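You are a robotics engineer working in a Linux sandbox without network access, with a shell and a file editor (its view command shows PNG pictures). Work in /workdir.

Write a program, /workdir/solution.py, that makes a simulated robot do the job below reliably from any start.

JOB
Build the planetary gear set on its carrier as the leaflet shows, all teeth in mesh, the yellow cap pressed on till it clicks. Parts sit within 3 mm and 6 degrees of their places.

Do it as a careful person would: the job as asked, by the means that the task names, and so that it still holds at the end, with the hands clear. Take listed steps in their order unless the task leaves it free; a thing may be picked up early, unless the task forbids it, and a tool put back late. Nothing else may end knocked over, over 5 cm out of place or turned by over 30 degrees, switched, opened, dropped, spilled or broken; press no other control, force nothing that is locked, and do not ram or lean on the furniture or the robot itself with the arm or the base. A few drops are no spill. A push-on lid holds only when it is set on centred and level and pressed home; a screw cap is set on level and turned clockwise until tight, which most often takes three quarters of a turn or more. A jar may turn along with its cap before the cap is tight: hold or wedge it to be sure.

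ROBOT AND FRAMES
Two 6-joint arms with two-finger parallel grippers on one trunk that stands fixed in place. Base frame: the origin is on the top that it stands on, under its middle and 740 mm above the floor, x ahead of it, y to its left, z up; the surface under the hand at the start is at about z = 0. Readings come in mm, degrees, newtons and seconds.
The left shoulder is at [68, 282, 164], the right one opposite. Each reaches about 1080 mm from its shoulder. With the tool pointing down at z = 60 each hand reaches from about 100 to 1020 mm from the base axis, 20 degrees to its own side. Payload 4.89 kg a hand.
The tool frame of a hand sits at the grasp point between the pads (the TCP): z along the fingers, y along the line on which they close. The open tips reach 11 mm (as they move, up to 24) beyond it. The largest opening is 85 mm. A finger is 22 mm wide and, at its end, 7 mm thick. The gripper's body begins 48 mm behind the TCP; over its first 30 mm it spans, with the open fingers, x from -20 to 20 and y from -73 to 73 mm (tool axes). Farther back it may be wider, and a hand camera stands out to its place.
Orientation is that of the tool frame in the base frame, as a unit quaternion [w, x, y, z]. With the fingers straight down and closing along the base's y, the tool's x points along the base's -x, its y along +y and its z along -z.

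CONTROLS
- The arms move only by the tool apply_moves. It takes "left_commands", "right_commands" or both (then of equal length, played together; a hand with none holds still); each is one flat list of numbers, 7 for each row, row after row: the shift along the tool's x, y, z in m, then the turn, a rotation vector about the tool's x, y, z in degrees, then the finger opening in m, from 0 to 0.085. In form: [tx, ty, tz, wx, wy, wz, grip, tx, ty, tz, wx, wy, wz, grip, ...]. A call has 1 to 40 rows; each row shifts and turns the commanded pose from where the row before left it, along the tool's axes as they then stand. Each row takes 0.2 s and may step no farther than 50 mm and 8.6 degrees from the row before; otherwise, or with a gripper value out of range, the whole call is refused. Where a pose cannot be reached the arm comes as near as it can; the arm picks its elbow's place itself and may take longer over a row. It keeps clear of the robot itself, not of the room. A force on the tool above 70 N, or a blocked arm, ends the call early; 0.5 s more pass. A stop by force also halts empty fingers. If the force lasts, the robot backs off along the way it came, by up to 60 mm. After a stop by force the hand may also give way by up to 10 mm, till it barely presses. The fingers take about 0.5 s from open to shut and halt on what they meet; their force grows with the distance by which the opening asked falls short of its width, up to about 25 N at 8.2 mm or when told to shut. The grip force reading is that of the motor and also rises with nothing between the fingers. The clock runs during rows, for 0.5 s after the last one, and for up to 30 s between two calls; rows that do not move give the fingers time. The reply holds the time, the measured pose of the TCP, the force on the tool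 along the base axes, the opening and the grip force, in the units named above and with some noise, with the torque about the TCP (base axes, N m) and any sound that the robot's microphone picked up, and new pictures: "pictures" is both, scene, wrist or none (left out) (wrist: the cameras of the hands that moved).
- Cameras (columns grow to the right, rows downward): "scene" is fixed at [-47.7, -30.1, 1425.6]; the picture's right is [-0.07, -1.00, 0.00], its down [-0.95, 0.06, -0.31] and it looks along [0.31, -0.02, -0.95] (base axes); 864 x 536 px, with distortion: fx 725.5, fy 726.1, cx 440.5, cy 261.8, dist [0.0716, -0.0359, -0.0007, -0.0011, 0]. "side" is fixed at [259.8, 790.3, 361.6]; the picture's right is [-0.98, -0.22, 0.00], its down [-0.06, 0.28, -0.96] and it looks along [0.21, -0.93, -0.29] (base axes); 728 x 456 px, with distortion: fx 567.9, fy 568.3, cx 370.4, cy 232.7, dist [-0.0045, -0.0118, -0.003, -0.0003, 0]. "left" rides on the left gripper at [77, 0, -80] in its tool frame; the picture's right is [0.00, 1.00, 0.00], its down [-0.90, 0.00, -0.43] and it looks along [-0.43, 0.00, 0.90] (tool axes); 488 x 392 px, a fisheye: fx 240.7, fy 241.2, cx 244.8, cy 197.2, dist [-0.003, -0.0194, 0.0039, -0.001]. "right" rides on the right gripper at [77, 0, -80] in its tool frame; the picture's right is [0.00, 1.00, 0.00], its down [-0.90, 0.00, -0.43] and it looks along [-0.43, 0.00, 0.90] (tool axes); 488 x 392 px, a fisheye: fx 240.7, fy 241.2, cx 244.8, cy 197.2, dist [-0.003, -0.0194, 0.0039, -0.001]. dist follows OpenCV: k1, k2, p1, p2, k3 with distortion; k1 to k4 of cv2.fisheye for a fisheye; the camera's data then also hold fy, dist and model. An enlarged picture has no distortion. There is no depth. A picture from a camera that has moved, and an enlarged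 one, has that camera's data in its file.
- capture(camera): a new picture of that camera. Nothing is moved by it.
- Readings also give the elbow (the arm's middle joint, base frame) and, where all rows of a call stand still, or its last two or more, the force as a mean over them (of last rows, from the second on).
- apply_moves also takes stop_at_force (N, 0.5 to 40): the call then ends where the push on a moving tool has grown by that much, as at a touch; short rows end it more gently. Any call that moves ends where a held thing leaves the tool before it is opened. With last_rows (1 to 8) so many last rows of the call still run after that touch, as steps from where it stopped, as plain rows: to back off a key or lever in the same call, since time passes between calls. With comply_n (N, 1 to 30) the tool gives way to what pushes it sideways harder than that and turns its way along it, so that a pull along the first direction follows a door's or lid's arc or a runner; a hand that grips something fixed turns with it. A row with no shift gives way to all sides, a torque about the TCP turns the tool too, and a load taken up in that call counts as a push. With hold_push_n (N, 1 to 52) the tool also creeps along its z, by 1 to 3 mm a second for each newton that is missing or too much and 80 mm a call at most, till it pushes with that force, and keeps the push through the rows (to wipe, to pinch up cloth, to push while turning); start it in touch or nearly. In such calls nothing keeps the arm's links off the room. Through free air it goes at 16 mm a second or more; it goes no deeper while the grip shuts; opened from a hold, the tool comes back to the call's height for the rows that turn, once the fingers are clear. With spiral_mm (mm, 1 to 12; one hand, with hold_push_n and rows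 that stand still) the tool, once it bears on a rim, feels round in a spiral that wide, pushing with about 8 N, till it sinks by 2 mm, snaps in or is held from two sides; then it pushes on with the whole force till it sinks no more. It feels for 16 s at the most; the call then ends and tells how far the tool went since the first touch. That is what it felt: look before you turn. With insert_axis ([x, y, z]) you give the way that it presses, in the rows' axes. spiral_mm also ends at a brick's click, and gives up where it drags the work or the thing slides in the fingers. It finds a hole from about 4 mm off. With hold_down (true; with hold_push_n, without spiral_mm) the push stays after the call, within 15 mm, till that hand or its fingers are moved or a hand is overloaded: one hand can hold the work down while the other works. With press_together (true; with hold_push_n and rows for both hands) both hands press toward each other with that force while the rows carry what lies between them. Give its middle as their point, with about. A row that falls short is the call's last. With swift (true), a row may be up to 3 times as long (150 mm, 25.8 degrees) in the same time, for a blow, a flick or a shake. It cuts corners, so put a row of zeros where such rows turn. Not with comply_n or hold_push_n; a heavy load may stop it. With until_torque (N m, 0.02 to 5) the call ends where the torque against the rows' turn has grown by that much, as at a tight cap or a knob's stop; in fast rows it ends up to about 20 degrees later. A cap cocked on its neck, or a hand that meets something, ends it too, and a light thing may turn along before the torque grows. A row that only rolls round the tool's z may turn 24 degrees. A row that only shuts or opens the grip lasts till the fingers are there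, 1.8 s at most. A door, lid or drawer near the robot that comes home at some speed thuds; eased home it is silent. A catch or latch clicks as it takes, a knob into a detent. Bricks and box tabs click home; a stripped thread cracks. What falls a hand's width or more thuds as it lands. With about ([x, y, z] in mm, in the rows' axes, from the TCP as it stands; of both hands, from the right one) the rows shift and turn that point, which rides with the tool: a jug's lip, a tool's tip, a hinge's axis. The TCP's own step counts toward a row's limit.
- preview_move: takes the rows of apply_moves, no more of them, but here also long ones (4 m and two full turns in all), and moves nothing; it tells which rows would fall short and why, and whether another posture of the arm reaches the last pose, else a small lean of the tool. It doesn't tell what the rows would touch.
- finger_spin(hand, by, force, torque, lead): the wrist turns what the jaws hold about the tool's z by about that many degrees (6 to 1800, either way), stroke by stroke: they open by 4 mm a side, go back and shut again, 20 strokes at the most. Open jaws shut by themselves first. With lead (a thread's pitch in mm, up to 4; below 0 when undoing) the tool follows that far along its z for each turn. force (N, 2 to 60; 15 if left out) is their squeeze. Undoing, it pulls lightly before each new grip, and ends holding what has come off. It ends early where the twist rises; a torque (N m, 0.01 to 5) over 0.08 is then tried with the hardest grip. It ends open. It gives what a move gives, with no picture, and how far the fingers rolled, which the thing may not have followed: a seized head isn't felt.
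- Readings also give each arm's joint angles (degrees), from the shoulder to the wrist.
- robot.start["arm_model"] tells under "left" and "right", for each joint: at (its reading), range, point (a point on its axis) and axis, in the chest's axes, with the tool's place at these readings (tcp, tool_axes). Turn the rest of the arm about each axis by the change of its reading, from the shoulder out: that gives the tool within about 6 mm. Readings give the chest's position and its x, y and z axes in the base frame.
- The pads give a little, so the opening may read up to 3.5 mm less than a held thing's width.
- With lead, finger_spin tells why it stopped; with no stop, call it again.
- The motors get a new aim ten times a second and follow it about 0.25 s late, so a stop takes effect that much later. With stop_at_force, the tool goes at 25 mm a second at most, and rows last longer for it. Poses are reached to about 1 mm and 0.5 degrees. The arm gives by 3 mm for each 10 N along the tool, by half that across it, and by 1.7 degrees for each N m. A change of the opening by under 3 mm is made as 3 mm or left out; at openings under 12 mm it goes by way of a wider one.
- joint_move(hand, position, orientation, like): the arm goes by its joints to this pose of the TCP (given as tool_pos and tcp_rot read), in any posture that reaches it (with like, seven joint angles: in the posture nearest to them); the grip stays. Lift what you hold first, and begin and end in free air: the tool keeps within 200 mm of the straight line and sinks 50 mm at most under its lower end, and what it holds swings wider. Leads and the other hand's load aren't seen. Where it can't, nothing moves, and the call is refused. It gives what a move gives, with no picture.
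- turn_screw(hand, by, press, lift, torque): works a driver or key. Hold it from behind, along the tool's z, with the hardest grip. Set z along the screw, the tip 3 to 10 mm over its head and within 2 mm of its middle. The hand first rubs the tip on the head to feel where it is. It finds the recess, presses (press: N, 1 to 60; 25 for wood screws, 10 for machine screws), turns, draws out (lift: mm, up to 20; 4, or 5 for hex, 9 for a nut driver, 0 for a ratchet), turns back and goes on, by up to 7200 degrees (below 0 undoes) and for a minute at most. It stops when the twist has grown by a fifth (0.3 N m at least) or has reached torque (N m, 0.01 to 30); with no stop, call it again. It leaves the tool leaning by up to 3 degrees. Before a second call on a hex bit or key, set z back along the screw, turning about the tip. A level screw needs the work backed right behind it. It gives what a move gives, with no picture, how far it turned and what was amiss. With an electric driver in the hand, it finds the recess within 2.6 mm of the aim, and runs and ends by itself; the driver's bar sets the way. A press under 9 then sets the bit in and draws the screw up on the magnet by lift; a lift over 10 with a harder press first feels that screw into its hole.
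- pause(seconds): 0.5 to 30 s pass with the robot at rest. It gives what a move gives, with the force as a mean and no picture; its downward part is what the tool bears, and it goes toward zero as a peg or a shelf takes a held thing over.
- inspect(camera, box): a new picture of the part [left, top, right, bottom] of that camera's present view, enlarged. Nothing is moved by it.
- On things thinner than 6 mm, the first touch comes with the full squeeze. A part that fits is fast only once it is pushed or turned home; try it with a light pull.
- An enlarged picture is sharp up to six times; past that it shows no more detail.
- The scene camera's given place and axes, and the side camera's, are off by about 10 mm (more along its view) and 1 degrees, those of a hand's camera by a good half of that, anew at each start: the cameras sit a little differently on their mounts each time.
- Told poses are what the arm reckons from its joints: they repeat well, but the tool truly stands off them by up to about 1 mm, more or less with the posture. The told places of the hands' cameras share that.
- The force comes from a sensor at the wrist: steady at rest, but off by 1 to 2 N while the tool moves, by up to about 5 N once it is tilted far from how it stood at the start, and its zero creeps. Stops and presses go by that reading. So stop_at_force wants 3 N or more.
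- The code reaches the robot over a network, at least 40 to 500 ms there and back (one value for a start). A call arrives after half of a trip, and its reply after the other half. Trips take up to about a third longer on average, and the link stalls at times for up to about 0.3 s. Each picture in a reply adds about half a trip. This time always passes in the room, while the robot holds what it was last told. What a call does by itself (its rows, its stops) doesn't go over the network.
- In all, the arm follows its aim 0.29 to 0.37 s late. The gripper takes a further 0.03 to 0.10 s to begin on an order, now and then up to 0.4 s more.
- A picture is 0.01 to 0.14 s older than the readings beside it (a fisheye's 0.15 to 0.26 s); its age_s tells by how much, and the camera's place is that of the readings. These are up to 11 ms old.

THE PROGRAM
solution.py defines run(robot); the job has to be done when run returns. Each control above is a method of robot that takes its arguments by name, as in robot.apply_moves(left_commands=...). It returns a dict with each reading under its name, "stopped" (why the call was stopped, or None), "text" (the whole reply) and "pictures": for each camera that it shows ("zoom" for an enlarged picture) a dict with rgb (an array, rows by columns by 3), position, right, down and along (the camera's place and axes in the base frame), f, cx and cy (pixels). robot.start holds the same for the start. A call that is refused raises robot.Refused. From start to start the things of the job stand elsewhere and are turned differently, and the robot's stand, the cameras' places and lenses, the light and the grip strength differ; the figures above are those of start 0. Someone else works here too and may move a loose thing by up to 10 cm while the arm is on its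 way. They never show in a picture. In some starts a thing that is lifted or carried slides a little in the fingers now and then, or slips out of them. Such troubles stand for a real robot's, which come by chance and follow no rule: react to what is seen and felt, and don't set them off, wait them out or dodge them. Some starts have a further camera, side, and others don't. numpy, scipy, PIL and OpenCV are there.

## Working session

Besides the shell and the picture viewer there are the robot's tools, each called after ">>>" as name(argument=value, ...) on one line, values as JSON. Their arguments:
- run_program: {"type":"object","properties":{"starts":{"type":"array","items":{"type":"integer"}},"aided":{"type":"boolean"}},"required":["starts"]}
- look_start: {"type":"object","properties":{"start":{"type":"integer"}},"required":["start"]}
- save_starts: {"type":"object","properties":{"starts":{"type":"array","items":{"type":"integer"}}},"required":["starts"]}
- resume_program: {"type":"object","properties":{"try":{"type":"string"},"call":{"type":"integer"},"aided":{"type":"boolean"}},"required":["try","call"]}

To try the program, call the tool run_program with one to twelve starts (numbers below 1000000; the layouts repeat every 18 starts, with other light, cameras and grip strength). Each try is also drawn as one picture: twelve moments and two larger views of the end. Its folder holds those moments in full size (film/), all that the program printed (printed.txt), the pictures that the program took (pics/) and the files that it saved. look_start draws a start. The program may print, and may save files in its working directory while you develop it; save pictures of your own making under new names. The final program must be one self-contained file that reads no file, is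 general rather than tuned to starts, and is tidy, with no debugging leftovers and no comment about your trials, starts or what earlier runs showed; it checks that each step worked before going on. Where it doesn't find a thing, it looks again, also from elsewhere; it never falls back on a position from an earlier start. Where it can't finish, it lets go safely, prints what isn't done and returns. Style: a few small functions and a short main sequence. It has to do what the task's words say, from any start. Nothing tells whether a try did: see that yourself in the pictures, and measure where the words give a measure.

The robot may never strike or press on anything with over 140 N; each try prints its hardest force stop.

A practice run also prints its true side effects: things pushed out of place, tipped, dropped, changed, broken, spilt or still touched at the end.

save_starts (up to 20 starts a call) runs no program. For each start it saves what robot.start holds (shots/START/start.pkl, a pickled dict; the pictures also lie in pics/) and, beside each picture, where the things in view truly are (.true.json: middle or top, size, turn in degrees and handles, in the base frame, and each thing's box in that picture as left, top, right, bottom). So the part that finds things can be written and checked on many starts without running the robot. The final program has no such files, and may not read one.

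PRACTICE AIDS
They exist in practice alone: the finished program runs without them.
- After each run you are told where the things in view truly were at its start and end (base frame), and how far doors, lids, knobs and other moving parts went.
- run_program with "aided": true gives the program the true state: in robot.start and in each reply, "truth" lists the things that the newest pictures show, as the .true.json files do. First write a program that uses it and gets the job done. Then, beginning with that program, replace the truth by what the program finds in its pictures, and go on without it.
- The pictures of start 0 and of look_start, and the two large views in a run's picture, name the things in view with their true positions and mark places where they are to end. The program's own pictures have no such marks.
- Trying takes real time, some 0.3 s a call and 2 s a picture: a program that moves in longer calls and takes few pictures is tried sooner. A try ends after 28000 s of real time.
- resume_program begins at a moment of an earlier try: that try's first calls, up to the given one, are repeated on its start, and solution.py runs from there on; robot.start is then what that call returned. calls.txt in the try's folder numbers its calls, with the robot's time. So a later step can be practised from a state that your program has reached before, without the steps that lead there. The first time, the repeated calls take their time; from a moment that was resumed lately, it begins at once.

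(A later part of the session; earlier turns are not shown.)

```bash
cd /workdir && cat src/d_arm* src/e_plan*
```

```text
# ---------------------------------------------------------------- the arms

DOWN = turn(Y, 180)
GAP = 4.0


class Trouble(Exception):
    """A step did not come out as it should."""


def tip_length(opening):
    """How far the fingertips reach beyond the tool's origin."""
    return np.interp(opening, [20, 25, 35, 45, 55, 70, 85], [24, 23.6, 22.7, 21.4, 19.8, 15.9, 10.7])


class Gripper:
    """The hand at a pose as a set of boxes, with the fingers anywhere between two openings."""

    def __init__(self, pose, shut, opened=0.0, load=None):
        tip, inner, outer = tip_length(shut), shut / 2, max(shut, opened) / 2
        finger = [(11, outer + 8, tip - 8, tip), (11, outer + 14, tip - 37, tip - 8),
                  (18, outer + 32, tip - 55, tip - 37), (20, 73, -85, tip - 55)]
        boxes = [((-x, s * inner, back), (x, s * y, front)) for x, y, back, front in finger for s in (-1, 1)]
        boxes += [((-20, -45, -85), (20, 45, -48)), ((-60, -45, -150), (45, 45, -78)),
                  ((45, -22, -125), (102, 22, -70)), ((-60, -60, -300), (60, 60, -150))]
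        if load is not None:
            boxes.append((load.min(axis=0), load.max(axis=0)))
        boxes = np.array(boxes, float)
        self.pose, self.centres, self.halves = pose, boxes.mean(axis=1), abs(boxes[:, 1] - boxes[:, 0]) / 2

    def lowest(self, first=0):
        return (carry(self.pose, self.centres)[:, 2] - self.halves @ abs(self.pose[2, :3]))[first:].min()

    def room(self, points, ahead=0.8, most=20.0):
        """The gap across the tool to the nearest of the points that lie level with a box or just ahead of it."""
        local = carry(inv(self.pose), points)
        local = local[(abs(local[:, :2]) < 160).all(axis=1) & (local[:, 2] < (self.centres + self.halves)[:, 2].max() + ahead)]
        gaps = abs(local[:, None] - self.centres) - self.halves
        return norm(np.maximum(gaps[gaps[..., 2] < ahead][:, :2], 0), axis=1).min(initial=most)

    def hides(self, points, eye):
        """Which of the points lie behind a finger, or next to its outline, as seen from the eye."""
        start, rays = carry(inv(self.pose), eye), (points - eye) @ self.pose[:3, :3] + 1e-9
        ends = [(self.centres[:6] + s * (self.halves[:6] + 0.6) - start) / rays[:, None] for s in (-1, 1)]
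        enter, leave = np.minimum(*ends).max(axis=2), np.maximum(*ends).min(axis=2)
        return ((enter < leave) & (enter < 1.03)).any(axis=1)


class Arm:
    """One arm with its gripper and its camera."""

    def __init__(self, robot, side):
        self.robot, self.side = robot, side
        self.clicked = False
        self.note(robot.start)
        self.aim, self.grip = self.pose, 85.0
        self.base = np.array(robot.start['arm_model'][side]['point'][0][:2]) + robot.start['chest position'][:2]
        self.lens = robot.start['pictures'][side]
        self.camera, self.mount = inv(self.pose) @ camera_pose(self.lens), np.eye(4)
        self.rest = shift(self.base[0] + 400, self.base[1], 340) @ DOWN

    def note(self, reply):
        self.reply, self.opening = reply, reply[self.side + '_opening']
        self.force = np.array(reply[self.side + '_wrist_force'], float)  #dev
        self.clicked |= bool(re.search('heard.*(click|snap)', reply['text']))
        self.pose = shift(*reply[self.side + '_tool_pos'])
        self.pose[:3, :3] = Rotation.from_quat(np.roll(reply[self.side + '_tcp_rot'], -1)).as_matrix()

    def rows(self, poses):
        steps = [inv(a) @ b for a, b in zip([self.aim, *poses], poses)]
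        return {self.side + '_commands': [float(v) for s in steps for v in (*s[:3, 3] / 1000, *spin_of(s), self.grip / 1000)]}

    def reaches(self, *poses):
        text = self.robot.preview_move(**self.rows(poses))['text']
        log('   preview', text) if 'short' in text else None  #dev
        return 'short' not in text

    def move(self, *goals, step=40.0, still=1, **options):
        """Goes straight from goal to goal; tells whether it got there without being stopped."""
        poses = [self.aim]
        for goal in goals:
            start, way, spin = poses[-1], goal[:3, 3] - poses[-1][:3, 3], spin_of(goal @ inv(poses[-1]))
            count = int(max(norm(way) / step, norm(spin) / 8)) + 1
            poses += [nudge(start, np.r_[way, spin] * (k + 1) / count) for k in range(count)]
        poses = poses[1:] + poses[-1:] * still
        for k in range(0, len(poses), 40):
            begin, batch = self.aim, poses[k:k + 40]
            self.note(self.robot.apply_moves(**self.rows(batch), **options))
            self.aim = batch[-1]
            miss = np.r_[self.pose[:3, 3] - self.aim[:3, 3], spin_of(self.pose @ inv(self.aim))]
            log('   %s t%.0f' % (self.side[0], self.reply['time_s']), self.pose[:3, 3], 'miss', miss, 'F', self.force, 'M', self.reply[self.side + '_moment'], 'open', self.opening, self.reply[self.side + '_gripper_force'], self.reply['stopped'] or '', odd(self.reply))  #dev
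            if self.reply['stopped'] or norm(miss) > 4:
                self.aim = self.pose
                return False
        return True

    def settle(self):
        """In free air, lets the reckoned aim follow where the hand really is."""
        self.aim = nudge(self.aim, 0.5 * np.r_[self.pose[:3, 3] - self.aim[:3, 3], spin_of(self.pose @ inv(self.aim))])

        self.grip = float(np.clip(opening, 0, 85))
        self.move(still=4)

    def look(self, place, radius, screens=()):
        """An enlarged picture of what lies within a radius of a place."""
        x, y, z = carry(inv(self.pose @ self.camera @ self.mount), place)
        height, width = self.lens['rgb'].shape[:2]
        half = min(self.lens['f'] * np.arctan(radius / norm([x, y, z])), 150)
        middle = self.lens['f'] * np.arctan2(np.hypot(x, y), z) * np.array([x, y]) / (np.hypot(x, y) + 1e-9)
        middle = np.clip(middle + (self.lens['cx'], self.lens['cy']), half, (width - 1 - half, height - 1 - half))
        return enlarge(self.robot, self.side, (*middle - half, *middle + half), self.mount,
                       [Gripper(self.pose, self.opening), *screens])

    def heading(self, pose):
        """How far the hand is turned about the vertical from facing away from the arm's base."""
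        return wrap(bearing_of(upright(pose @ DOWN)[:3, 0]) - bearing_of(pose[:2, 3] - self.base))

    def facing(self, place, heading):
        """The pose at a place with the fingers straight down and this heading."""
        return shift(*place) @ turn(Z, heading + bearing_of(place[:2] - self.base)) @ DOWN

    def viewpoint(self, pose, place, distance, aside=0.0):
        """The tool pose, turned like this one, at which the camera has a place this far ahead along the tool."""
        pose = shift(*place - pose[:3, 3]) @ pose
        return pose @ shift(*aside * X - self.camera[:3, 3] - distance * Z)

    def can_take(self, pose):
        """Whether the wrist keeps well within its range, and far enough from the base, at this pose."""
        return 225 < norm(carry(pose, -242 * Z)[:2] - self.base) < 800 and abs(self.heading(pose)) < 135

    def wrist_room(self, pose, obstacles):
        """The gap between the three wrist joints and the bench or the obstacles, with the tool at a pose."""
        last, side = carry(pose, -242 * Z), np.sign(self.base[1])
        pan = bearing_of(last[:2] - self.base) + side * np.degrees(np.arcsin(min(1, 134 / norm(last[:2] - self.base))))
        across = turn(Z, pan)[:3, 1]
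        middle = last + 100 * np.cross(across, pose[:3, 2]) / norm(np.cross(across, pose[:3, 2]))
        joints = np.array([last, middle, middle + 127 * side * across])
        return min(joints[:, 2].min() - 15, cdist(joints, obstacles).min()) - 65

    def route(self, goal, height):
        """Poses that lead from the aim up to a height, across round the arm's base, and to just over the goal."""
        ends = [shift(z=max(0, height - pose[2, 3])) @ pose for pose in (self.aim, goal)]
        headings = [self.heading(pose) for pose in ends]
        leans = [spin_of(inv(self.facing(pose[:3, 3], h)) @ pose) for pose, h in zip(ends, headings)]
        nearest = min(260, *[norm(pose[:2, 3] - self.base) for pose in ends])
        way = ends[1][:3, 3] - ends[0][:3, 3]
        count = int(max(norm(way) / 36, (abs(headings[1] - headings[0]) + norm(leans[1] - leans[0])) / 7)) + 2
        poses = []
        for t in np.linspace(0, 1, count):
            place = ends[0][:3, 3] + t * way
            place[:2] = self.base + (place[:2] - self.base) * max(1, nearest / norm(place[:2] - self.base))
            poses.append(self.facing(place, np.interp(t, (0, 1), headings)) @ turn(leans[0] + t * (leans[1] - leans[0])))
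        return poses

    def clear_route(self, goal, obstacles, load):
        """The lowest route to the goal that clears the obstacles, or None."""
        for height in max(self.aim[2, 3], goal[2, 3]) + np.arange(0, 400, 20):
            poses = self.route(goal, min(height, 420))
            hands = [Gripper(pose, min(self.grip, self.opening), max(self.grip, self.opening), load) for pose in poses]
            if all(hand.lowest() > 15 and hand.room(obstacles, ahead=10) > 6 and self.wrist_room(hand.pose, obstacles) > 0 for hand in hands):
                return poses

    def travel(self, goal, obstacles, load=None):
        """Goes to the goal, if need be by way of the arm's place of rest; tells whether it got there."""
        poses = self.clear_route(goal, obstacles, load)
        if poses is None and self.move(*self.route(self.rest, self.rest[2, 3])):
            poses = self.clear_route(goal, obstacles, load)
        arrived = poses is not None and self.move(*poses, goal, still=2)
        self.settle()
        return arrived


# ---------------------------------------------------------------- choosing how to hold a part

def cheapest(options, surcharge):
    """Goes through (cost, option) pairs by rising total cost; the surcharge is only reckoned when it matters."""
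    heap = [(cost, k, False, option) for k, (cost, option) in enumerate(options)]
    heapq.heapify(heap)
    while heap:
        cost, k, final, option = heapq.heappop(heap)
        if final:
            yield cost, option
        elif np.isfinite(extra := surcharge(option)):
            heapq.heappush(heap, (cost + extra, k, True, option))


def crowding(arm, tool, width, obstacles, floor=0.0):
    """A cost that grows as the open fingers get near to something, and is infinite where they or the wrist would touch it."""
    hand = Gripper(tool, width, width + 2 * GAP)
    if hand.lowest() < floor + 0.9 or Gripper(tool, width).lowest(first=4) < floor + 6:
        return np.inf
    room = hand.room(obstacles, most=10)
    if room < 1 or any(arm.wrist_room(tool @ shift(z=-back), obstacles) < 10 for back in (0, 70)):
        return np.inf
    return 6 * (1 - room / 10) ** 2


def pad_settings(shape, grip, lean):
    """(cost, tool pose in the part's frame) of the ways to put the pads on a stretch of a part with this lean of the tool."""
    (width, deep, end), sine = grip, np.sin(np.radians(lean))
    frame = shift(0, shape.wall, end) @ turn(X, 180 * (deep > end))
    for across in (0, -4, 4, -7, 7) if lean else (0,):
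        for depth in np.arange(abs(end - deep) - 1.7 - 11 * abs(sine) - across * sine, 3.9, -2.5):
            overlap = min(depth, (11 - across * np.sign(lean)) / (abs(sine) + 1e-6))
            yield (4 * shape.grips.index(grip) + abs(lean) / 16 + abs(across) / 7 + 12 / overlap,
                   frame @ shift(z=-depth) @ DOWN @ turn(Y, lean) @ shift(-across, 0, -tip_length(width)))


def releases(arm, hold, width, targets, obstacles):
    """(cost, tool pose) of the ways to set a part, held at a pose in the tool, to one of its targets; the best first."""
    local = carry(inv(targets[0]), obstacles)
    obstacles = obstacles[(norm(local[:, :2], axis=1) > width / 2 + 1) & (norm(local, axis=1) < 500)]
    tools = [tool for tool in targets @ inv(hold) if tilt_of(tool) > 120 and arm.can_take(tool)]
    options = [((arm.heading(tool) / 90) ** 2 + (180 - tilt_of(tool)) / 16, tool) for tool in tools]
    return cheapest(options, lambda tool: crowding(arm, tool, width, obstacles))


def grasps(arms, part, targets, obstacles):
    """(arm, width, tool pose) of the ways to take a part so that it can go to one of its targets; the best first."""
    shape, floor = part.shape, part.skin[:, 2].min()
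    sides = {PLATE: np.arange(45, 360, 90), RING: np.arange(0, 360, 15)}.get(shape)
    leans = range(-72, 73, 8) if sides is None else (0,)
    settings = {(grip, lean): found for grip in shape.grips for lean in leans if (found := list(pad_settings(shape, grip, lean)))}
    options = []
    for pose in [part.pose] + [part.pose @ shift(z=shape.height) @ turn(X, 180)] * (shape is PIN):
        for side in np.arange(0, 360, 10) + bearing_of(pose[2, :2]) if sides is None else sides:
            turned = pose @ turn(Z, side)
            for (grip, lean), found in settings.items():
                rough = turned @ found[0][1]
                for arm in [arm for arm in arms if tilt_of(rough) > 120 and arm.can_take(rough)]:
                    cost = (180 - tilt_of(rough)) / 16 + (arm.heading(rough) / 90) ** 2 + norm(pose[:2, 3] - arm.base) / 100
                    options += [(cost + extra, (arm, grip[0], turned @ tool, pose, (arm, grip, lean, k)))
                                for k, (extra, tool) in enumerate(found)]
    near, at_target = obstacles[norm(obstacles[:, :2] - part.pose[:2, 3], axis=1) < 500], {}

    def surcharge(option):
        arm, width, tool, pose, setting = option
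        cost = crowding(arm, tool, width, near, floor) if at_target.get(setting) != np.inf else np.inf
        if np.isfinite(cost) and setting not in at_target:
            at_target[setting] = next(releases(arm, inv(tool) @ pose, width, targets, obstacles), (np.inf,))[0]
        return cost + at_target.get(setting, 0)

    return (option[:4] for _, option in cheapest(options, surcharge))
```

```bash
cd /workdir && cat src/f_cell*
```

```text
# ---------------------------------------------------------------- keeping track of the work place

COUNTS = {shape: sum(step[0] is shape for step in STEPS) for shape, _, _ in STEPS}
FLAT, FREE = (5, 5, 1, 1, 1, 10), (5, 5, 4, 4, 4, 10)
SURE, LIKELY = 0.5, 0.3


class Cell:
    """Both arms, and all that is known about the things in front of them."""

    def __init__(self, robot):
        self.arms = [Arm(robot, side) for side in ('left', 'right')]
        self.fixtures, self.loose, self.fitted = {}, [], {}
        self.clutter, self.decoys = np.zeros((1, 3)), []

    def things(self, but=None):
        return [t for t in (*self.fixtures.values(), *self.loose, *self.fitted.values()) if t is not but]

    def obstacles(self, but=None):
        return np.vstack([self.clutter] + [thing.skin for thing in self.things(but)])

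    def levels(self, place, but=None):
        """The heights at which something could rest at a place."""
        tops = {0}
        for thing in self.things(but):
            skin = thing.skin
            near = skin[norm(skin[:, :2] - place[:2], axis=1) < 8, 2]
            if len(near) and thing not in self.loose and thing.shape not in (PIN, BUSH, LEAFLET):
                tops.add(12 if thing.shape is BOARD else round(near.max()))
        return sorted(tops)[-3:] if max(tops) != 12 else [12]

    def withdraw(self, but=None):
        """Takes the hands up and out of the way; tells whether they are there."""
        return all([arm.travel(arm.rest, self.obstacles()) for arm in self.arms if arm is not but and norm(arm.aim - arm.rest) > 10])

    def go(self, arm, goal, part=None, hold=None):
        """Moves one hand to a pose, with the other out of its way; a held part rides at its hold."""
        if not (self.withdraw(arm) and arm.travel(goal, self.obstacles(part), None if part is None else carry(hold, part.shape.skin))):
            raise Trouble('a hand was held up on its way')

    def look(self, arm, place, radius, but=None):
        return arm.look(place, radius, [t for t in self.things(but) if norm(t.middle - place) < 90 and t.shape.drums])

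    def has_room(self, arm, pose):
        """Whether the open hand can be at a pose, well clear of everything."""
        hand, obstacles = Gripper(pose, 85), self.obstacles()
        return arm.can_take(pose) and hand.lowest() > 20 and hand.room(obstacles, ahead=12) > 8 and arm.wrist_room(pose, obstacles) > 10

    def overlook(self, place, distance, radius, arms=None):
        """A list with (arm, picture) of the surroundings of a place from high above, if a hand gets there."""
        for lean in (0, 15, 30, 45):
            for arm in sorted(arms or self.arms, key=lambda arm: norm(arm.base - place[:2])):
                pose = arm.viewpoint(arm.facing(place, 0) @ turn(Y, lean), place, distance, aside=0.15 * distance)
                if self.has_room(arm, pose) and arm.reaches(pose):
                    arm.grip = 85.0
                    self.go(arm, pose)
                    return [(arm, self.look(arm, place, radius) if radius < 120 else arm.look(place, radius))]
        return []

    def sweep(self, spread=0):
        """Pictures of the whole bench, each with the arm that took it."""
        places = [(470 + spread, 440 + spread), (460 + spread, 130 - spread), (150 - spread, 110 + spread), (180, 380 + spread)]
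        return [picture for arm in self.arms for x, y in places
                for picture in self.overlook(np.array([x, np.copysign(y, arm.base[1]), 0.0]), 420, 200, [arm])]

    def is_free(self, shape, place, spread=0.0):
        """Whether a part could have its middle at a place: on the bench, and not in the robot or in another thing."""
        x, y, _ = carry(inv(self.fixtures[LEAFLET].pose), place)
        others = [t for t in self.loose if (t.shape is RING) == (shape is RING)]
        others += [t for t in self.fitted.values() if (t.shape.hue, t.shape.period) == (shape.hue, shape.period)]
        return not (x > 0 and abs(y) < 240 or place[0] < -60 or abs(place[1]) > 700 or norm(place[:2]) < 70
                    or any(norm(place[:2] - arm.base) < 110 for arm in self.arms)
                    or norm(self.clutter - place * (1, 1, 0), axis=1).min() < 12
                    or shape is RING and norm(place[:2] - self.fixtures[CARRIER].pose[:2, 3]) < 15 and place[2] < 30
                    or any(norm((t.middle - place)[:2]) < 9 + spread * max(t.shape.size, shape.size) for t in others))

    def trust(self, place):
        """A weight that falls each time that something at this place has turned out not to be the part."""
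        return 0.7 ** sum(norm((decoy - place)[:2]) < 20 for decoy in self.decoys)

    def missing(self, shape):
        return COUNTS[shape] - sum(thing.shape is shape for thing in self.things())

    def candidates(self, views, shapes):
        """(score, shape, pose) of all that resembles a missing part of these kinds that stands upright, the surest first."""
        found = [sighting for view in views for shape in shapes if self.missing(shape) for sighting in sightings(view, shape, self.levels)]
        return sorted(found, key=lambda sighting: -sighting[0])

    def adopt(self, candidates, least):
        for score, shape, pose in candidates:
            if score > least and self.missing(shape) and self.is_free(shape, carry(pose, shape.middle), 0.35):
                log('adopt', shape.name, '%.2f' % score, desc(pose))  #dev
                self.loose.append(Thing(shape, pose))

    def free_spot(self, near):
        """A place on the bare bench, with room all round it, that is easy to reach."""
        obstacles = self.obstacles()[::3, :2]
        spots = grid((230, -330, 0), 300 * X, 660 * Y, 20)
        room = np.array([norm(obstacles - spot[:2], axis=1).min() for spot in spots])
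        reach = np.min([norm(spots[:, :2] - arm.base, axis=1) for arm in self.arms], axis=0)
        return spots[np.argmax(np.minimum(room, 100) - 0.1 * norm(spots - near, axis=1) - np.maximum(0, 330 - reach))]


def calibrate(cell, arm):
    """Finds how the hand's camera sits on its mount, and where the carrier is for this arm, from six sides."""
    carrier, views, seen = cell.fixtures[CARRIER].pose, [], []
    middle = carry(carrier, CARRIER.middle)
    for heading, lean, roll, distance in ((0, 0, 0, 240), (-80, 10, 0, 215), (-40, -10, 15, 215),
                                          (0, 22, 0, 205), (40, 0, -15, 215), (80, -10, 0, 240)):
        cell.go(arm, arm.viewpoint(arm.facing(middle, heading) @ turn(X, roll) @ turn(Y, lean), middle, distance, 55))
        view = arm.look(middle, 105)
        score, pose = best(refind([view], CARRIER, shift(z=z) @ carrier, 25, (9, 9, 9, 3, 3, 3)) for z in (-6, 0, 6))
        log('cal %.2f' % score, desc(pose))  #dev
        if score > 0.22:
            views.append(view)
            seen.append(view.outline(CARRIER, pose)[:2])
            carrier = shift(*pose[:2, 3]) @ turn(Z, bearing_of(pose[:3, 0])) if len(views) == 1 else carrier
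    if len(views) < 4:
        raise Trouble(f'the {arm.side} camera does not show the carrier well')

    def unpack(values):
        return shift(*values[:3]) @ turn(values[3:6]), nudge(carrier, np.r_[values[6:9], 0, 0, values[9]])

    def errors(values):
        mount, pose = unpack(values)
        pairs = [(View(None, view.pose @ mount, view.f, view.centre), *marks) for view, marks in zip(views, seen)]
        return np.r_[np.vstack([view.project(carry(pose, points)) - pixels for view, points, pixels in pairs]).ravel(), 3 * pose[2, 3]]

    solution = least_squares(errors, least_squares(errors, np.zeros(10), loss='soft_l1').x, loss='cauchy')
    arm.mount, arm.carrier = unpack(solution.x)
    log('cal rms %.2f median %.2f' % (solution.fun.std(), np.median(abs(solution.fun))))  #dev
    cell.fixtures[CARRIER].pose = arm.carrier
    log('mount', arm.mount[:3, 3], spin_of(arm.mount), desc(arm.carrier))  #dev


def find_fixtures(cell, views):
    """Takes note of the carrier, of the board with the pins, and of the leaflet that stands behind them."""
    flats = [view.plan(0.4) for view in views]
    for shape in (CARRIER, BOARD, LEAFLET):
        found = [(score, pose) for view in views for score, _, pose in sightings(view, shape) if score > 0.22]
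        if shape is LEAFLET:
            found = [(score, pose @ shift(y=y)) for score, pose in found for y in range(-240, 241, 20)
                     if 70 < (pose - cell.fixtures[CARRIER].pose)[0, 3] < 400]
        score, pose = best([(0, None)] + [(sum(max(0.1, slide(flat, shape, pose, 15)[0]) - 0.1 for flat in flats), pose) for _, pose in found])
        log('fixture', shape.name, '%.2f' % score, desc(pose), len(found))  #dev
        if score < 0.3:
            return
        cell.fixtures[shape] = Thing(shape, pose)


def distinct(hints):
    """The places of (score, place) pairs, the best first, without those next to a better one."""
    places = []
    for _, place in sorted(hints, key=lambda hint: -hint[0]):
        if all(norm((place - other)[:2]) > 25 for other in places):
            places.append(place)
    return places


def survey(cell):
    """Finds the carrier, the board and the leaflet, calibrates both cameras and finds the parts."""
    pictures = []
    for spread in (0, 70, -50):
        if len(cell.fixtures) < 3:
            pictures += cell.sweep(spread)
            find_fixtures(cell, [view for _, view in pictures])
    if len(cell.fixtures) < 3:
        raise Trouble('did not find the carrier, the board with the pins and the leaflet')
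    for arm in cell.arms[::-1]:
        calibrate(cell, arm)
    for arm, view in pictures:
        view.pose = view.pose @ arm.mount
    views = [view for _, view in pictures]
    for shape in (BOARD, LEAFLET):
        thing = cell.fixtures[shape]
        thing.pose = best(refind([view], shape, thing.pose, 20, (9, 9, 0.1, 0.1, 0.1, 2)) for view in views)[1]
        log('fixture', shape.name, desc(thing.pose))  #dev
    cell.loose = [Thing(PIN, cell.fixtures[BOARD].pose @ shift(x, y, 3)) for x, y in PIN_HOLES]
    candidates = cell.candidates(views, COUNTS)
    cell.adopt(candidates, SURE)
    taken = np.vstack([bins(view, cell.things()) for view in views])
    taken = taken[taken[:, 0] > cell.fixtures[CARRIER].pose[0, 3] + 80]
    cell.clutter = np.vstack([WALL + cell.fixtures[LEAFLET].pose[0, 3] * X] + [taken + z * Z for z in (0, 30, 60, 90)])
    log('bins', len(taken), taken.min(axis=0, initial=9999), taken.max(axis=0, initial=-9999))  #dev
    cell.adopt(candidates, 0.35)
    for v in views: shot('sweep', v, [(t.shape, t.pose) for t in cell.things()])  #dev
    for shape in COUNTS:
        while cell.missing(shape):
            search(cell, shape, views=views)
    cell.decoys = distinct([patch for view in views for patch in patches(view, None, cell.things())])


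def study(cell, shape, place):
    """Finds out from two sides how a part lies near a place; gives a score and the pose."""
    radius, found = shape.size + 40, [(0, None)]
    for arm, first in cell.overlook(place, max(200, 2.6 * radius), radius):
        poses = [arm.aim @ shift(*aside) for aside in (70 * Y, -70 * Y, 70 * X, -70 * X)]
        cell.go(arm, next((pose for pose in poses if cell.has_room(arm, pose) and arm.reaches(pose)), arm.aim))
        views = [first, cell.look(arm, place, radius)]
        found += [(score, pose) for score, pose in any_way(views, shape, place, cell.levels(place))
                  if cell.is_free(shape, carry(pose, shape.middle)) and carry(pose, shape.skin)[:, 2].min() > -4]
        s, p = best(found); log('study', shape.name, place, '%.2f' % s, desc(p) if s else ''); [shot('study', v, [(shape, p)] if s else []) for v in views]  #dev
    return best(found)


def leads(cell, shape, views, near):
    """The places in some pictures at which a part of this kind might lie, the likeliest first."""
    hints = [(score, carry(pose, shape.middle)) for score, _, pose in cell.candidates(views, [shape]) if score > 0.2]
    if shape is not RING:
        hints += [patch for view in views for patch in patches(view, shape.hue, cell.things())]
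    hints = [(score * cell.trust(place), place) for score, place in hints if cell.is_free(shape, place, 0.25)]
    log('hints', [('%.2f' % s, p.round()) for s, p in sorted(hints, key=lambda h: -h[0])[:5]])  #dev
    return distinct(hints if near is None else hints + [(0.35 * cell.trust(near), np.r_[near[:2], cell.levels(near)[-1] + 12])])


def search(cell, shape, near=None, views=None):
    """Looks for a part of this kind round a place or in pictures at hand, then all over the bench, then from elsewhere."""
    found = [(0, None)]
    for spread in (None, 0, 70) if views or near is not None else (0, 70):
        if spread is not None or not views:
            views = [view for _, view in (cell.overlook(near * (1, 1, 0), 300, 150) if spread is None else cell.sweep(spread))]
        for v in views: shot('search', v)  #dev
        for place in leads(cell, shape, views, near)[:5]:
            score, pose = study(cell, shape, place)
            if score > 0.25:
                found.append((score * cell.trust(carry(pose, shape.middle)) ** 0.5, Thing(shape, pose, least=0.65 * score)))
            if best(found)[0] > SURE:
                break
            cell.decoys.append(place)
        if best(found)[0] > (0.35 if spread is None else 0):
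            return cell.loose.append(best(found)[1])
    raise Trouble(f'found no {shape.name}')
```

```bash
cd /workdir && cat src/g_task*
```

```text
# ---------------------------------------------------------------- handling one part

class Load:
    """A part in a hand: the width at which the fingers have it, and its pose in the tool's frame."""

    def __init__(self, arm, part, hold):
        self.arm, self.part, self.width, self.hold = arm, part, arm.opening, hold

    @property
    def pose(self):
        return self.arm.pose @ self.hold

    @property
    def held(self):
        return self.arm.opening > self.width - 4

    def check(self):
        if not self.held:
            raise Trouble(f'the {self.part.shape.name} slipped out of the fingers')

    def move(self, *poses, **options):
        """Takes the part through these poses; tells whether it got there without being stopped."""
        arrived = self.arm.move(*[pose @ inv(self.hold) for pose in poses], **options)
        self.check()
        return arrived

    def measure(self):
        """Looks at the part in the fingers, and takes note if it has slid or turned there."""
        shape, tool = self.part.shape, self.arm.pose
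        view = self.arm.look(carry(self.pose, shape.middle), max(45, shape.size + 15))
        local = [View(view.rgb, inv(tool) @ view.pose, view.f, view.centre, [Gripper(np.eye(4), self.arm.opening)])]
        freedom = (0.4, 0.3, 2, 8 if shape is RING else 1, 3, 3)
        score, hold = fit(local, shape, self.hold, freedom, NARROW)
        if score < SURE or shape is RING:
            pad, down = shift(z=tip_length(self.width) - 5), -tool[2, :3] * (1, 0, 1)
            swings = [turn(X, a) for a in (-12, -8, -4, 0, 4, 8, 12)] if shape is RING else [turn(Y, a) for a in (0, -8, 8, -20, 20)]
            tries = [fit(local, shape, shift(*drop * down) @ pad @ swing @ inv(pad) @ self.hold, freedom, WIDE)
                     for drop in (0, -3, 3, 6, 9, 12) for swing in swings]
            score, hold = best([(score + 0.06, hold)] + [(s - 0.002 * norm(spin_of(h @ inv(self.hold))), h) for s, h in tries])
        moved, turned = carry(hold, shape.middle) - carry(self.hold, shape.middle), spin_of(hold @ inv(self.hold))
        log('held %.2f' % score, 'moved', moved, 'turned', turned); shot('held', view, [(shape, tool @ hold)])  #dev
        if score > 0.25 and (shape is RING or norm(turned) > 4):
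            self.hold = hold
        elif score > 0.25 and norm(moved) > 1:
            self.hold = shift(*moved) @ self.hold

    def let_go(self):
        self.part.pose = self.pose
        self.arm.set_grip(self.width + 2 * GAP)
        self.arm.move(self.arm.aim @ shift(z=-15), step=8, still=0)
        self.arm.move(self.arm.aim @ shift(z=-50), still=2)

    def put_down(self):
        """Lowers the part, if it is still in the fingers, till it touches something, and lets go of it."""
        if self.held:
            self.arm.move(shift(z=-4 - carry(self.pose, self.part.shape.skin)[:, 2].min()) @ self.arm.aim, step=3, stop_at_force=4)
        self.let_go()


def spun(pose, period):
    """The pose at all those turns about its axis that come to the same."""
    return np.array([pose @ turn(Z, angle) for angle in np.arange(0, 360, period or 15)])


def seat_of(cell, arm, index):
    """The poses that the part of a step may take on the carrier; a gear's are those in which it meshes."""
    shape, place, _ = STEPS[index]
    seat, phases = arm.carrier @ place, []
    for other in cell.fitted.values():
        if shape is PLANET and other.shape is RING:
            way = bearing_of(seat[:2, 3] - arm.carrier[:2, 3])
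            phases.append(way + 3 * (bearing_of(other.pose[:3, 0]) + RING.period / 2 - way))
        elif shape is SUN and other.shape is PLANET:
            way = bearing_of(other.pose[:2, 3] - seat[:2, 3])
            phases.append(2 * way - bearing_of(other.pose[:3, 0]) - PLANET.period / 2)
    if phases:
        log('phases', wrap(np.array(phases), 22.5))  #dev
        seat = shift(*seat[:3, 3]) @ turn(Z, np.degrees(np.angle(np.exp(16j * np.radians(phases)).mean())) / 16)
    return spun(seat, shape.period)


def first_grasp(cell, arms, part, targets):
    """The best grasp that its arm can reach, or None."""
    refused = []
    for arm, width, tool, pose in grasps(arms, part, targets, cell.obstacles(part)):
        if len(refused) > 25:
            break
        if not any(other is arm and norm(spin_of(inv(tool) @ turned)) < 5 for other, turned in refused):
            if arm.reaches(tool @ shift(z=-70), tool):
                part.pose = pose
                return arm, width, tool
            refused.append((arm, tool))


def parkings(cell, part):
    """Sets of poses on the bare bench for a part: upright, on its side, or else turned as it is."""
    spot, shape = cell.free_spot(part.middle), part.shape
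    for rolls, posture in [(1, np.eye(4))] + ([(36, turn(Y, shape.side))] if shape.side else []) + [(1, part.pose)]:
        rest = shift(*-carry(posture, shape.middle)[:2], -carry(posture, shape.skin)[:, 2].min()) @ posture
        yield np.array([shift(*spot) @ turn(Z, yaw) @ rest @ turn(Z, 10 * roll)
                        for yaw in range(0, 360, 15 if rolls == 1 else 30) for roll in range(rolls)])


def plan(cell, part, index):
    """How to take a part, and the poses on the bench to put it to first if it can't go straight to its seat."""
    for targets in itertools.chain([None], parkings(cell, part)):
        if grasp := first_grasp(cell, cell.arms, part, seat_of(cell, cell.arms[0], index) if targets is None else targets):
            return grasp, targets
    cell.decoys.append(part.middle)
    raise Trouble(f'found no way to take the {part.shape.name}')


def approach(cell, part, index):
    """Brings a hand before a part and measures that on the way; gives the grasp, and the poses to park it in, if any."""
    shape, radius = part.shape, max(48, part.shape.size + 20)
    (arm, width, tool), targets = plan(cell, part, index)
    log('PLAN', shape.name, desc(part.pose), '|', arm.side, desc(tool @ DOWN), 'staged' * (targets is not None))  #dev
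    views, arm.grip = [], 85.0
    for far in (True, False):
        poses = [arm.viewpoint(pose, part.middle, 165 + 1.2 * shape.size, 15) for pose in (tool, arm.facing(part.middle, 0))]
        poses.insert(1, tool @ shift(z=-130))
        cell.go(arm, next((pose for pose in poses if far and cell.has_room(arm, pose)), tool @ shift(z=-65)))
        views.insert(0, cell.look(arm, part.middle, radius, part))
        score, pose = refind(views, shape, part.pose, 15, FREE if len(views) > 1 or shape is RING else FLAT)
        log('seen %.2f' % score, desc(pose)); shot(shape.name, views[0], [(shape, pose)])  #dev
        if score < part.least:
            raise Trouble(f'the {shape.name} is not where it was')
        part.pose = upright(pose) if tilt_of(pose) < 1.5 else pose
        grasp = first_grasp(cell, [arm], part, seat_of(cell, arm, index) if targets is None else targets)
        if not grasp:
            raise Trouble(f'the {arm.side} hand cannot take the {shape.name} after all')
        _, width, tool = grasp
    return grasp, targets


def take(cell, part, arm, width, tool):
    """Closes the fingers on a part."""
    arm.grip = min(85.0, width + 2 * GAP)
    if norm(spin_of(inv(tool) @ arm.aim)) > 4:
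        cell.go(arm, tool @ shift(z=-65))
    clear = carry(inv(tool), part.skin)[:, 2].min() - tip_length(width) - 12
    arm.move(tool @ shift(z=max(clear, -60)), still=3)
    arm.settle()
    arm.move(tool, step=5, stop_at_force=6)
    if carry(inv(tool), arm.pose[:3, 3])[2] < -2:
        tips = grid((-9, -1, 0), 18 * X, 2 * Y, 4) * (1, arm.grip / 2 + 4, 0) + tip_length(width) * Z
        cell.clutter = np.vstack([cell.clutter, carry(arm.pose, tips)])
    else:
        hold = inv(arm.pose) @ part.pose
        arm.set_grip(0)
        if -4 < arm.opening - width < 3:
            offset = carry(hold, part.shape.middle)[1] + part.shape.wall
            return Load(arm, part, shift(y=-offset) @ hold)
        arm.set_grip(width + 2 * GAP)
    arm.move(arm.aim @ shift(z=-65), step=15)
    cell.decoys.append(part.middle)
    raise Trouble(f'the fingers did not get hold of the {part.shape.name}')


def bring(cell, load, targets, above):
    """Carries a part to this high over the best of its targets and measures it in the fingers; gives that target, if any."""
    arm, part = load.arm, load.part
    for _ in range(3):
        options = releases(arm, load.hold, load.width, targets, cell.obstacles(part))
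        tool = next((tool for _, tool in itertools.islice(options, 12) if arm.reaches(shift(z=above) @ tool, tool)), None)
        if tool is None:
            return None
        target, before = tool @ load.hold, load.hold
        cell.go(arm, shift(z=above) @ tool, part, load.hold)
        load.check()
        load.measure()
        if norm(spin_of(inv(before) @ load.hold)) < 8:
            break
    return target


def work_in(load, seat):
    """Lowers a part into its seat by feel, easing it to and fro where it catches; gives how high it still is."""
    def height():
        return load.pose[2, 3] - seat[2, 3]

    for radius, twist in ((0, 0), (0.7, 5), (1.4, 9), (2.2, 12)):
        if radius:
            centre = shift(z=height()) @ seat
            angles = np.linspace(0, 4 * np.pi, 25)[1:]
            ring = [shift(radius * np.cos(a), radius * np.sin(a)) @ centre @ turn(Z, twist * np.sin(1.5 * a)) for a in angles]
            load.move(*ring, centre, still=0, hold_push_n=5, insert_axis=list(-load.arm.pose[2, :3]))
            load.arm.aim = load.arm.pose
        if height() > 1.5:
            load.move(shift(z=-2) @ seat, step=3, stop_at_force=7)
        if height() > 1.5:
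            load.measure()
        log('  height %.1f' % height(), (inv(seat) @ load.pose)[:2, 3])  #dev
        if height() < 1.5:
            break
    return height()


def insert(cell, load, index):
    """Takes a held part to its seat on the carrier and lowers it there; tells whether it went in."""
    entry = STEPS[index][2]
    for _ in range(3):
        seat = bring(cell, load, seat_of(cell, load.arm, index), entry + 20)
        if seat is None:
            break
        tops = [carry(t.pose, Z * t.shape.height) - seat[:3, 3] for t in cell.fitted.values() if t.shape in (PIN, SUN)]
        aside = next((np.clip(top[:2], -2, 2) for top in tops if norm(top[:2]) < 5), (0, 0))
        load.move(*[shift(*aside, z) @ seat for z in (entry + 6, entry - 5)], step=5, still=0, stop_at_force=7)
        if work_in(load, seat) < entry - 4:
            return True
        load.move(shift(z=entry + 20) @ seat, step=8)
    return False


def park(cell, load, *choices):
    """Puts a held part down on the bench, in the first set of poses that can be reached."""
    target = next((target for targets in choices if (target := bring(cell, load, targets, 25)) is not None), None)
    if target is None:
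        raise Trouble(f'found no way to set the {load.part.shape.name} down')
    load.move(shift(z=5) @ target, step=8, still=0)
    load.put_down()
    load.part.pose, load.part.least = target, SURE


def inspect_seat(cell, arm, index):
    """Looks from two sides for the part of a step on the axis of its seat; gives its pose there, or None."""
    shape, place, entry = STEPS[index]
    seat, middle = Thing(shape, arm.carrier @ place), carry(arm.carrier, 50 * Z)
    screens, views, arm.grip = [cell.fixtures[CARRIER], *cell.fitted.values()], [], 85.0
    heading = np.clip(arm.heading(arm.aim), -60, 60)
    for centre, radius, swing in ((seat.middle, max(50, shape.size + 15), 0), (middle, 78, -np.copysign(75, heading))):
        cell.go(arm, arm.viewpoint(arm.facing(centre, heading + swing), np.r_[centre[:2], 60], 190, 70))
        views.append(arm.look(centre, radius, screens))
    score, pose = refind(views, shape, seat.pose, 4, FREE)
    if score < SURE:
        score, pose = best(refind(views, shape, shift(z=z) @ seat.pose, 5, FREE) for z in np.arange(0, entry + 4, 3))
    log('SEAT', shape.name, '%.2f' % score, desc(inv(seat.pose) @ pose)); [shot('seat', v, [(shape, pose)]) for v in views]  #dev
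    for thing in cell.fitted.values():
        if thing.shape in (PIN, RING, PLANET) and shape in (PIN, BUSH, RING, PLANET):
            views[1].screens = [t for t in screens if t is not thing] + [Thing(shape, pose)]
            s, p = refind(views[1:], thing.shape, thing.pose, 3, (2, 2, 0.2, 0.3, 0.3, 10))
            log('     also', thing.shape.name, '%.2f' % s, desc(inv(arm.carrier) @ p))  #dev
            thing.pose = p if s > 0.4 else thing.pose
    return pose if score > LIKELY else None


def offset(cell, index, pose):
    """How far a part is from its seat: aside, above, and tilted."""
    error = inv(cell.fixtures[CARRIER].pose @ STEPS[index][1]) @ pose
    return norm(error[:2, 3]), error[2, 3], tilt_of(error)


def check_in(cell, part):
    """Counts a part as fitted if it is in a seat for its kind."""
    for index, (shape, _, _) in enumerate(STEPS):
        aside, above, tilt = offset(cell, index, part.pose)
        if shape is part.shape and index not in cell.fitted and aside < 3.5 and above < (9 if shape is CAP else 2.5) and tilt < 5:
            cell.loose.remove(part)
            cell.fitted[index] = part


def attempt(cell, part, index):
    """One try at a step: takes a part and puts it into its seat, or onto the bench to be taken anew."""
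    (arm, width, tool), targets = approach(cell, part, index)
    aside, above, tilt = offset(cell, index, part.pose)
    load = take(cell, part, arm, width, tool)
    maybe_drop(load)  #dev
    try:
        if aside < 3 and tilt < 6 and above < STEPS[index][2] - 4:
            work_in(load, shift(z=-above) @ upright(load.pose))
        else:
            load.move(shift(z=20) @ load.pose, step=8, still=0)
            if targets is not None or not insert(cell, load, index):
                return park(cell, load, *[targets] * (targets is not None), *parkings(cell, part))
        load.let_go()
    except Trouble as trouble:
        log('TROUBLE', trouble, load.pose[:3, 3])  #dev
        load.put_down()
    pose = inspect_seat(cell, arm, index) if offset(cell, index, part.pose)[0] < 25 else None
    if pose is None:
        raise Trouble(f'the {part.shape.name} is not in its place')
    part.pose, part.least = pose, LIKELY
    check_in(cell, part)


def install(cell, index):
    """Tries till the part of a step is seen to sit in its place; after a setback, it looks for the part anew."""
    shape = STEPS[index][0]
    for _ in range(10):
        if index in cell.fitted:
            return
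        parts = [thing for thing in cell.loose if thing.shape is shape]
        part = min(parts, key=lambda part: offset(cell, index, part.pose)[0] / cell.trust(part.middle) ** 4)
        try:
            attempt(cell, part, index)
        except Trouble as trouble:
            log('TROUBLE', trouble, part.middle)  #dev
            cell.loose.remove(part)
            search(cell, shape, part.middle)
            check_in(cell, cell.loose[-1])
    if index not in cell.fitted:
        raise Trouble(f'could not fit the {shape.name}')


def press_cap(cell):
    """Presses on the cap with the shut fingers, till it has clicked and is down."""
    top = carry(cell.fitted[len(STEPS) - 1].pose, CAP.height * Z)
    arm = min(cell.arms, key=lambda arm: norm(arm.pose[:3, 3] - top))
    home = arm.facing(np.r_[top[:2], STEPS[-1][1][2, 3] + CAP.height + tip_length(0)], 0)
    arm.grip = 0.0
    cell.go(arm, shift(z=25) @ home)
    for force in (25, 40):
        arm.move(shift(z=-15) @ home, step=3, stop_at_force=force)
        above, clicked = arm.pose[2, 3] - home[2, 3], any(hand.clicked for hand in cell.arms)
        log('PRESS', force, '%.1f' % above, clicked)  #dev
        arm.move(shift(z=25) @ home)
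        if clicked and abs(above) < 2.5:
            return
    raise Trouble('the cap is not down' if abs(above) > 2.5 else 'the cap is down, but no click was heard')


def run(robot):
    robot = resumed(robot)  #dev
    cell = Cell(robot)
    try:
        first = restore(cell)  #dev
        if first is None:  #dev
            survey(cell)
        for index in range(first or 0, len(STEPS)):
            dump(cell, index)  #dev
            install(cell, index)
        dump(cell, len(STEPS))  #dev
        press_cap(cell)
        print('The gear set is built.')
    except (Trouble, robot.Refused) as trouble:
        left = [shape.name for index, (shape, _, _) in enumerate(STEPS) if index not in cell.fitted]
        print(f'Not done: {trouble}. Still to be fitted: {", ".join(left) or "nothing, but the cap has to be pressed on"}.')
    if not cell.withdraw():
        print('A hand could not be taken clear.')
```

```bash
cd /workdir && cat dev/head.py dev/o.py dev/o3.py dev/o6.py dev/rep.sh dev/ed.py; ls runs | tail -20; ls runs/017_start2 | head -30
```

```text
import builtins, pickle, time
np.set_printoptions(precision=2, suppress=True, linewidth=220)
def log(*a):
    with open('log.txt', 'a') as f: builtins.print(*a, file=f)
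def odd(r):
    return [l for l in r['text'].split('\n') if not l.startswith(('left_', 'right_', 'time', 'chest', 'stopped', 'head')) and 'allow' not in l] or ''
def desc(p): return '%s tilt %.1f yaw %.1f' % (p[:3, 3], tilt_of(p), bearing_of(upright(p)[:3, 0]))
SHOT, TRUTH = [0], []
def shot(name, v, items=(), keep=True):
    SHOT[0] += 1; name = 'p%03d_%s' % (SHOT[0], name.replace(' ', '_'))
    im = v.rgb[:, :, ::-1].copy()
    if keep:
        pickle.dump(dict(jpg=cv2.imencode('.jpg', im, [cv2.IMWRITE_JPEG_QUALITY, 97])[1], pose=v.pose, f=v.f, centre=v.centre, screens=[(x.shape.name, x.pose) if isinstance(x, Thing) else ('hand', vars(x)) for x in v.screens], items=[(s.name, p) for s, p in items], truth=list(TRUTH)), open(name + '.pkl', 'wb'))
    for sh, pose in items:
        for u in v.outline(sh, pose, True)[1]:
            if np.abs(u).max() < 5000: cv2.circle(im, tuple(np.round(u * 16).astype(int)), 12, (255, 0, 255), -1, cv2.LINE_AA, 4)
    cv2.imwrite(name + '.jpg', im); log('   shot', name, [(t['name'], t['centre'], t['tilt']) for t in TRUTH if t['tilt'] > 5] or '')
def resumed(robot):
    if 'arm_model' not in robot.start:
        robot.start['arm_model'] = {'left': {'point': [[60, 420, 0]]}, 'right': {'point': [[60, -420, 0]]}}
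    if 'left' not in robot.start['pictures']:
        T = []
        for c in ('left', 'right', 'scene'):
            r = robot.capture(camera=c); robot.start['pictures'][c] = r['pictures'][c]; T += r.get('truth', [])
        robot.start['truth'] = T
    return Counted(robot)
class Counted:
    def __init__(s, robot): s.r, s.start, s.Refused, s.n, s.fuse = robot, robot.start, robot.Refused, 0, None
    def __getattr__(s, k):
        def call(**kw):
            s.n += 1
            dropped = k == 'apply_moves' and s.fuse and burn(s, kw)
            r = getattr(s.r, k)(**kw)
            if dropped: r['stopped'] = 'test drop'
            if r.get('truth'): TRUTH[:] = r['truth']
            return r
        return call
STATE = None
def dump(cell, index):
    T = lambda t: (t.shape.name, t.pose.tolist())
    n = cell.arms[0].robot.n
    log('STEP', index, 'call', n, 'time', max(a.reply['time_s'] for a in cell.arms), 'cpu %.0f' % time.process_time())
    st = dict(index=index, call=n, arms=[{k: np.array(getattr(a, k)).tolist() for k in ('mount', 'carrier', 'aim', 'grip')} for a in cell.arms], fixtures=[T(t) for t in cell.fixtures.values()], loose=[T(t) for t in cell.loose], fitted={k: T(t) for k, t in cell.fitted.items()})
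    open('state_%02d.txt' % index, 'w').write('STATE = ' + repr(st) + '\n')
def restore(cell):
    if not STATE: return None
    K = {s.name: s for s in globals().values() if isinstance(s, Shape)}
    T = lambda n, p: Thing(K[n], np.array(p))
    for a, d in zip(cell.arms, STATE['arms']):
        for k, v in d.items(): setattr(a, k, np.array(v) if k != 'grip' else v)
    cell.fixtures = {K[n]: T(n, p) for n, p in STATE['fixtures']}
    cell.loose = [T(*t) for t in STATE['loose']]
    cell.fitted = {k: T(*t) for k, t in STATE['fitted'].items()}
    cell.arms[0].robot.n += STATE['call']
    return STATE['index']

DROP, RNG = {}, np.random.default_rng()
def maybe_drop(load):
    load.arm.robot.fuse = [load, RNG.integers(3, 20)] if RNG.random() < DROP.get(load.part.shape.name, DROP.get('all', 0)) else None
def burn(s, kw):
    load, n = s.fuse; key = load.arm.side + '_commands'
    if key not in kw: return False
    rows = np.array(kw[key]).reshape(-1, 7)
    if len(kw) > 1:
        s.fuse = None
        if RNG.random() < 0.5: return False
        rows, n = rows[:1] * 0, 0
        for k in list(kw): kw.pop(k)
    elif n >= len(rows):
        s.fuse[1] -= len(rows); return False
    s.fuse = None
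    rows = np.vstack([rows[:n + 2], np.zeros((6, 7))]); rows[n:, 6] = min(85, load.width + 16) / 1000; rows[-4:, 6] = 0
    kw[key] = [float(v) for v in rows.ravel()]
    log('DROP', load.part.shape.name)
    return True
import glob, pickle, sys, re, os, time
exec(''.join(open(f).read() for f in sorted(glob.glob('/workdir/src/[a-z]_*.py'))))
exec(open('/workdir/dev/head.py').read())
def log(*a): print(*a)
KIND = {s.name: s for s in list(globals().values()) if isinstance(s, Shape)}
def shot(*a, **k): pass
def rd(f):
    d = pickle.load(open(f, 'rb')); sc = []
    for n, p in d['screens']:
        if n == 'hand':
            g = Gripper.__new__(Gripper); vars(g).update(p); sc.append(g)
        else: sc.append(Thing(KIND[n], p))
    v = View(cv2.imdecode(d['jpg'], 1)[:, :, ::-1].copy(), d['pose'], d['f'], d['centre'], sc)
    return v, [(KIND[n], p) for n, p in d['items']]
def state(run, i):
    g = {}; exec(open(f'{run}/state_{i:02d}.txt').read(), g); return g['STATE']
def draw(v, items):
    im = v.rgb[:, :, ::-1].copy()
    for sh, pose in items:
        for u in v.outline(sh, pose, True)[1]:
            if np.abs(u).max() < 5000: cv2.circle(im, tuple(np.round(u * 16).astype(int)), 12, (255, 0, 255), -1, cv2.LINE_AA, 4)
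    return im
sys.path.insert(0, '/workdir')
from mont import mont
exec(open('/workdir/dev/o.py').read())
class FakeCell(Cell):
    def __init__(s): s.arms=[]; s.fixtures={}; s.loose=[]; s.fitted={}; s.bumps=[np.zeros((1,3))]
def cell_of(run,i):
    c=FakeCell(); st=state(run,i); T=lambda n,p: Thing(KIND[n],np.array(p))
    c.fixtures={KIND[n]:T(n,p) for n,p in st['fixtures']}; c.loose=[T(*t) for t in st['loose']]; c.fitted={k:T(*t) for k,t in st['fitted'].items()}
    return c
if __name__=='__main__':
  for run,sh,true,pat,i in [('runs/015_start4',SUN,(552,296),'sweep',0),('runs/015_start4',SUN,(552,296),'search',13),('runs/015_start13',SUN,(262,439),'search',13),('runs/015_start2',BUSH,(333,408),'sweep',0)]:
    c=cell_of(run,i); c.loose=[t for t in c.loose if not (t.shape is sh and tilt_of(t.pose)>50)]
    fs=sorted(glob.glob(f'{run}/p*_{pat}.pkl')); fs=fs[1:9] if pat=='search' else fs
    t=time.time(); H=[(s,p) for s,_,p in c.candidates([rd(f)[0] for f in fs],[sh]) if c.is_free(sh,p)]
    print(run,sh.name,len(H),'%.1fs'%(time.time()-t))
    for k,(s,p) in enumerate(H):
        ok=norm(carry(p,sh.middle)[:2]-true)<25
        if k<6 or ok: print('  ',k,'%.2f'%s,carry(p,sh.middle).round(),'%.0f'%tilt_of(p),'TRUE'*ok.item())
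exec(open('/workdir/dev/o3.py').read().split("if __name__")[0])
def studies(run):
    L=open(run+'/log.txt').read().split('\n')
    for i,l in enumerate(L):
        m=re.match(r'study (.*?) \[(.*?)\] (\S+)',l)
        if m and 'shot' in L[i+1]:
            fs=[run+'/'+L[i+k].split()[1]+'.pkl' for k in (1,2)]
            yield KIND[m[1]],np.array(m[2].split(),float),float(m[3]),fs
def variant(K,C,B):
    def flow(self):
        t=self.tone; t=t+K*blur(t-t.mean(2,keepdims=True),1)
        dx, dy = (cv2.Scharr(t, -1, k, 1 - k, scale=1 / 32) for k in (1, 0))
        T = blur(np.dstack([(dx * dx - dy * dy).sum(2), (2 * dx * dy).sum(2), (dx * dx + dy * dy).sum(2)]), B)
        return T[..., :2] / (T[..., 2:] + C)
    View.flow=cached_property(flow); View.flow.__set_name__(View,'flow')
#!/bin/bash
# short report of runs
for d in "$@"; do echo "== $d $(tail -1 $d/printed.txt | cut -c1-100)"; grep -n 'STEP\|^DROP\|leant\|blocked\|TROUBLE\|^study\|^hints\|PRESS\|staged\|left the tool\|^held .* \(-\?[3-9]\|1[0-9]\)\.[0-9]* *\] turned' $d/log.txt | sed 's/  */ /g' | awk '/STEP/{st=$2; next} {print "  s" st, $0}' | sed 's/miss.*open/open/;s/array//g' | cut -c1-170 | head -${N:-24}; done
def sub(f,a,b):
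    f='/workdir/src/'+f; s=open(f).read(); assert s.count(a)==1,(f,a,s.count(a)); open(f,'w').write(s.replace(a,b))
def cut(f,a,b,new):
    f='/workdir/src/'+f; s=open(f).read(); i=s.index(a); j=s.index(b,i) if b else len(s); open(f,'w').write(s[:i]+new+s[j:])
012_start0
013_start0
013_start19
014_start13
014_start19
014_start5
014_start6
015_start0
015_start13
015_start19
015_start2
015_start4
015_start9
016_start15
016_start16
016_start2
016_start4
017_start15
017_start2
017_start4
calls.txt
film
film.png
log.txt
p001_sweep.jpg
p001_sweep.pkl
p002_sweep.jpg
p002_sweep.pkl
p003_sweep.jpg
p003_sweep.pkl
p004_sweep.jpg
p004_sweep.pkl
p005_sweep.jpg
p005_sweep.pkl
p006_sweep.jpg
p006_sweep.pkl
p007_sweep.jpg
p007_sweep.pkl
p008_sweep.jpg
p008_sweep.pkl
p009_search.jpg
p009_search.pkl
p010_search.jpg
p010_search.pkl
p011_search.jpg
p011_search.pkl
p012_search.jpg
p012_search.pkl
p013_search.jpg
p013_search.pkl
```

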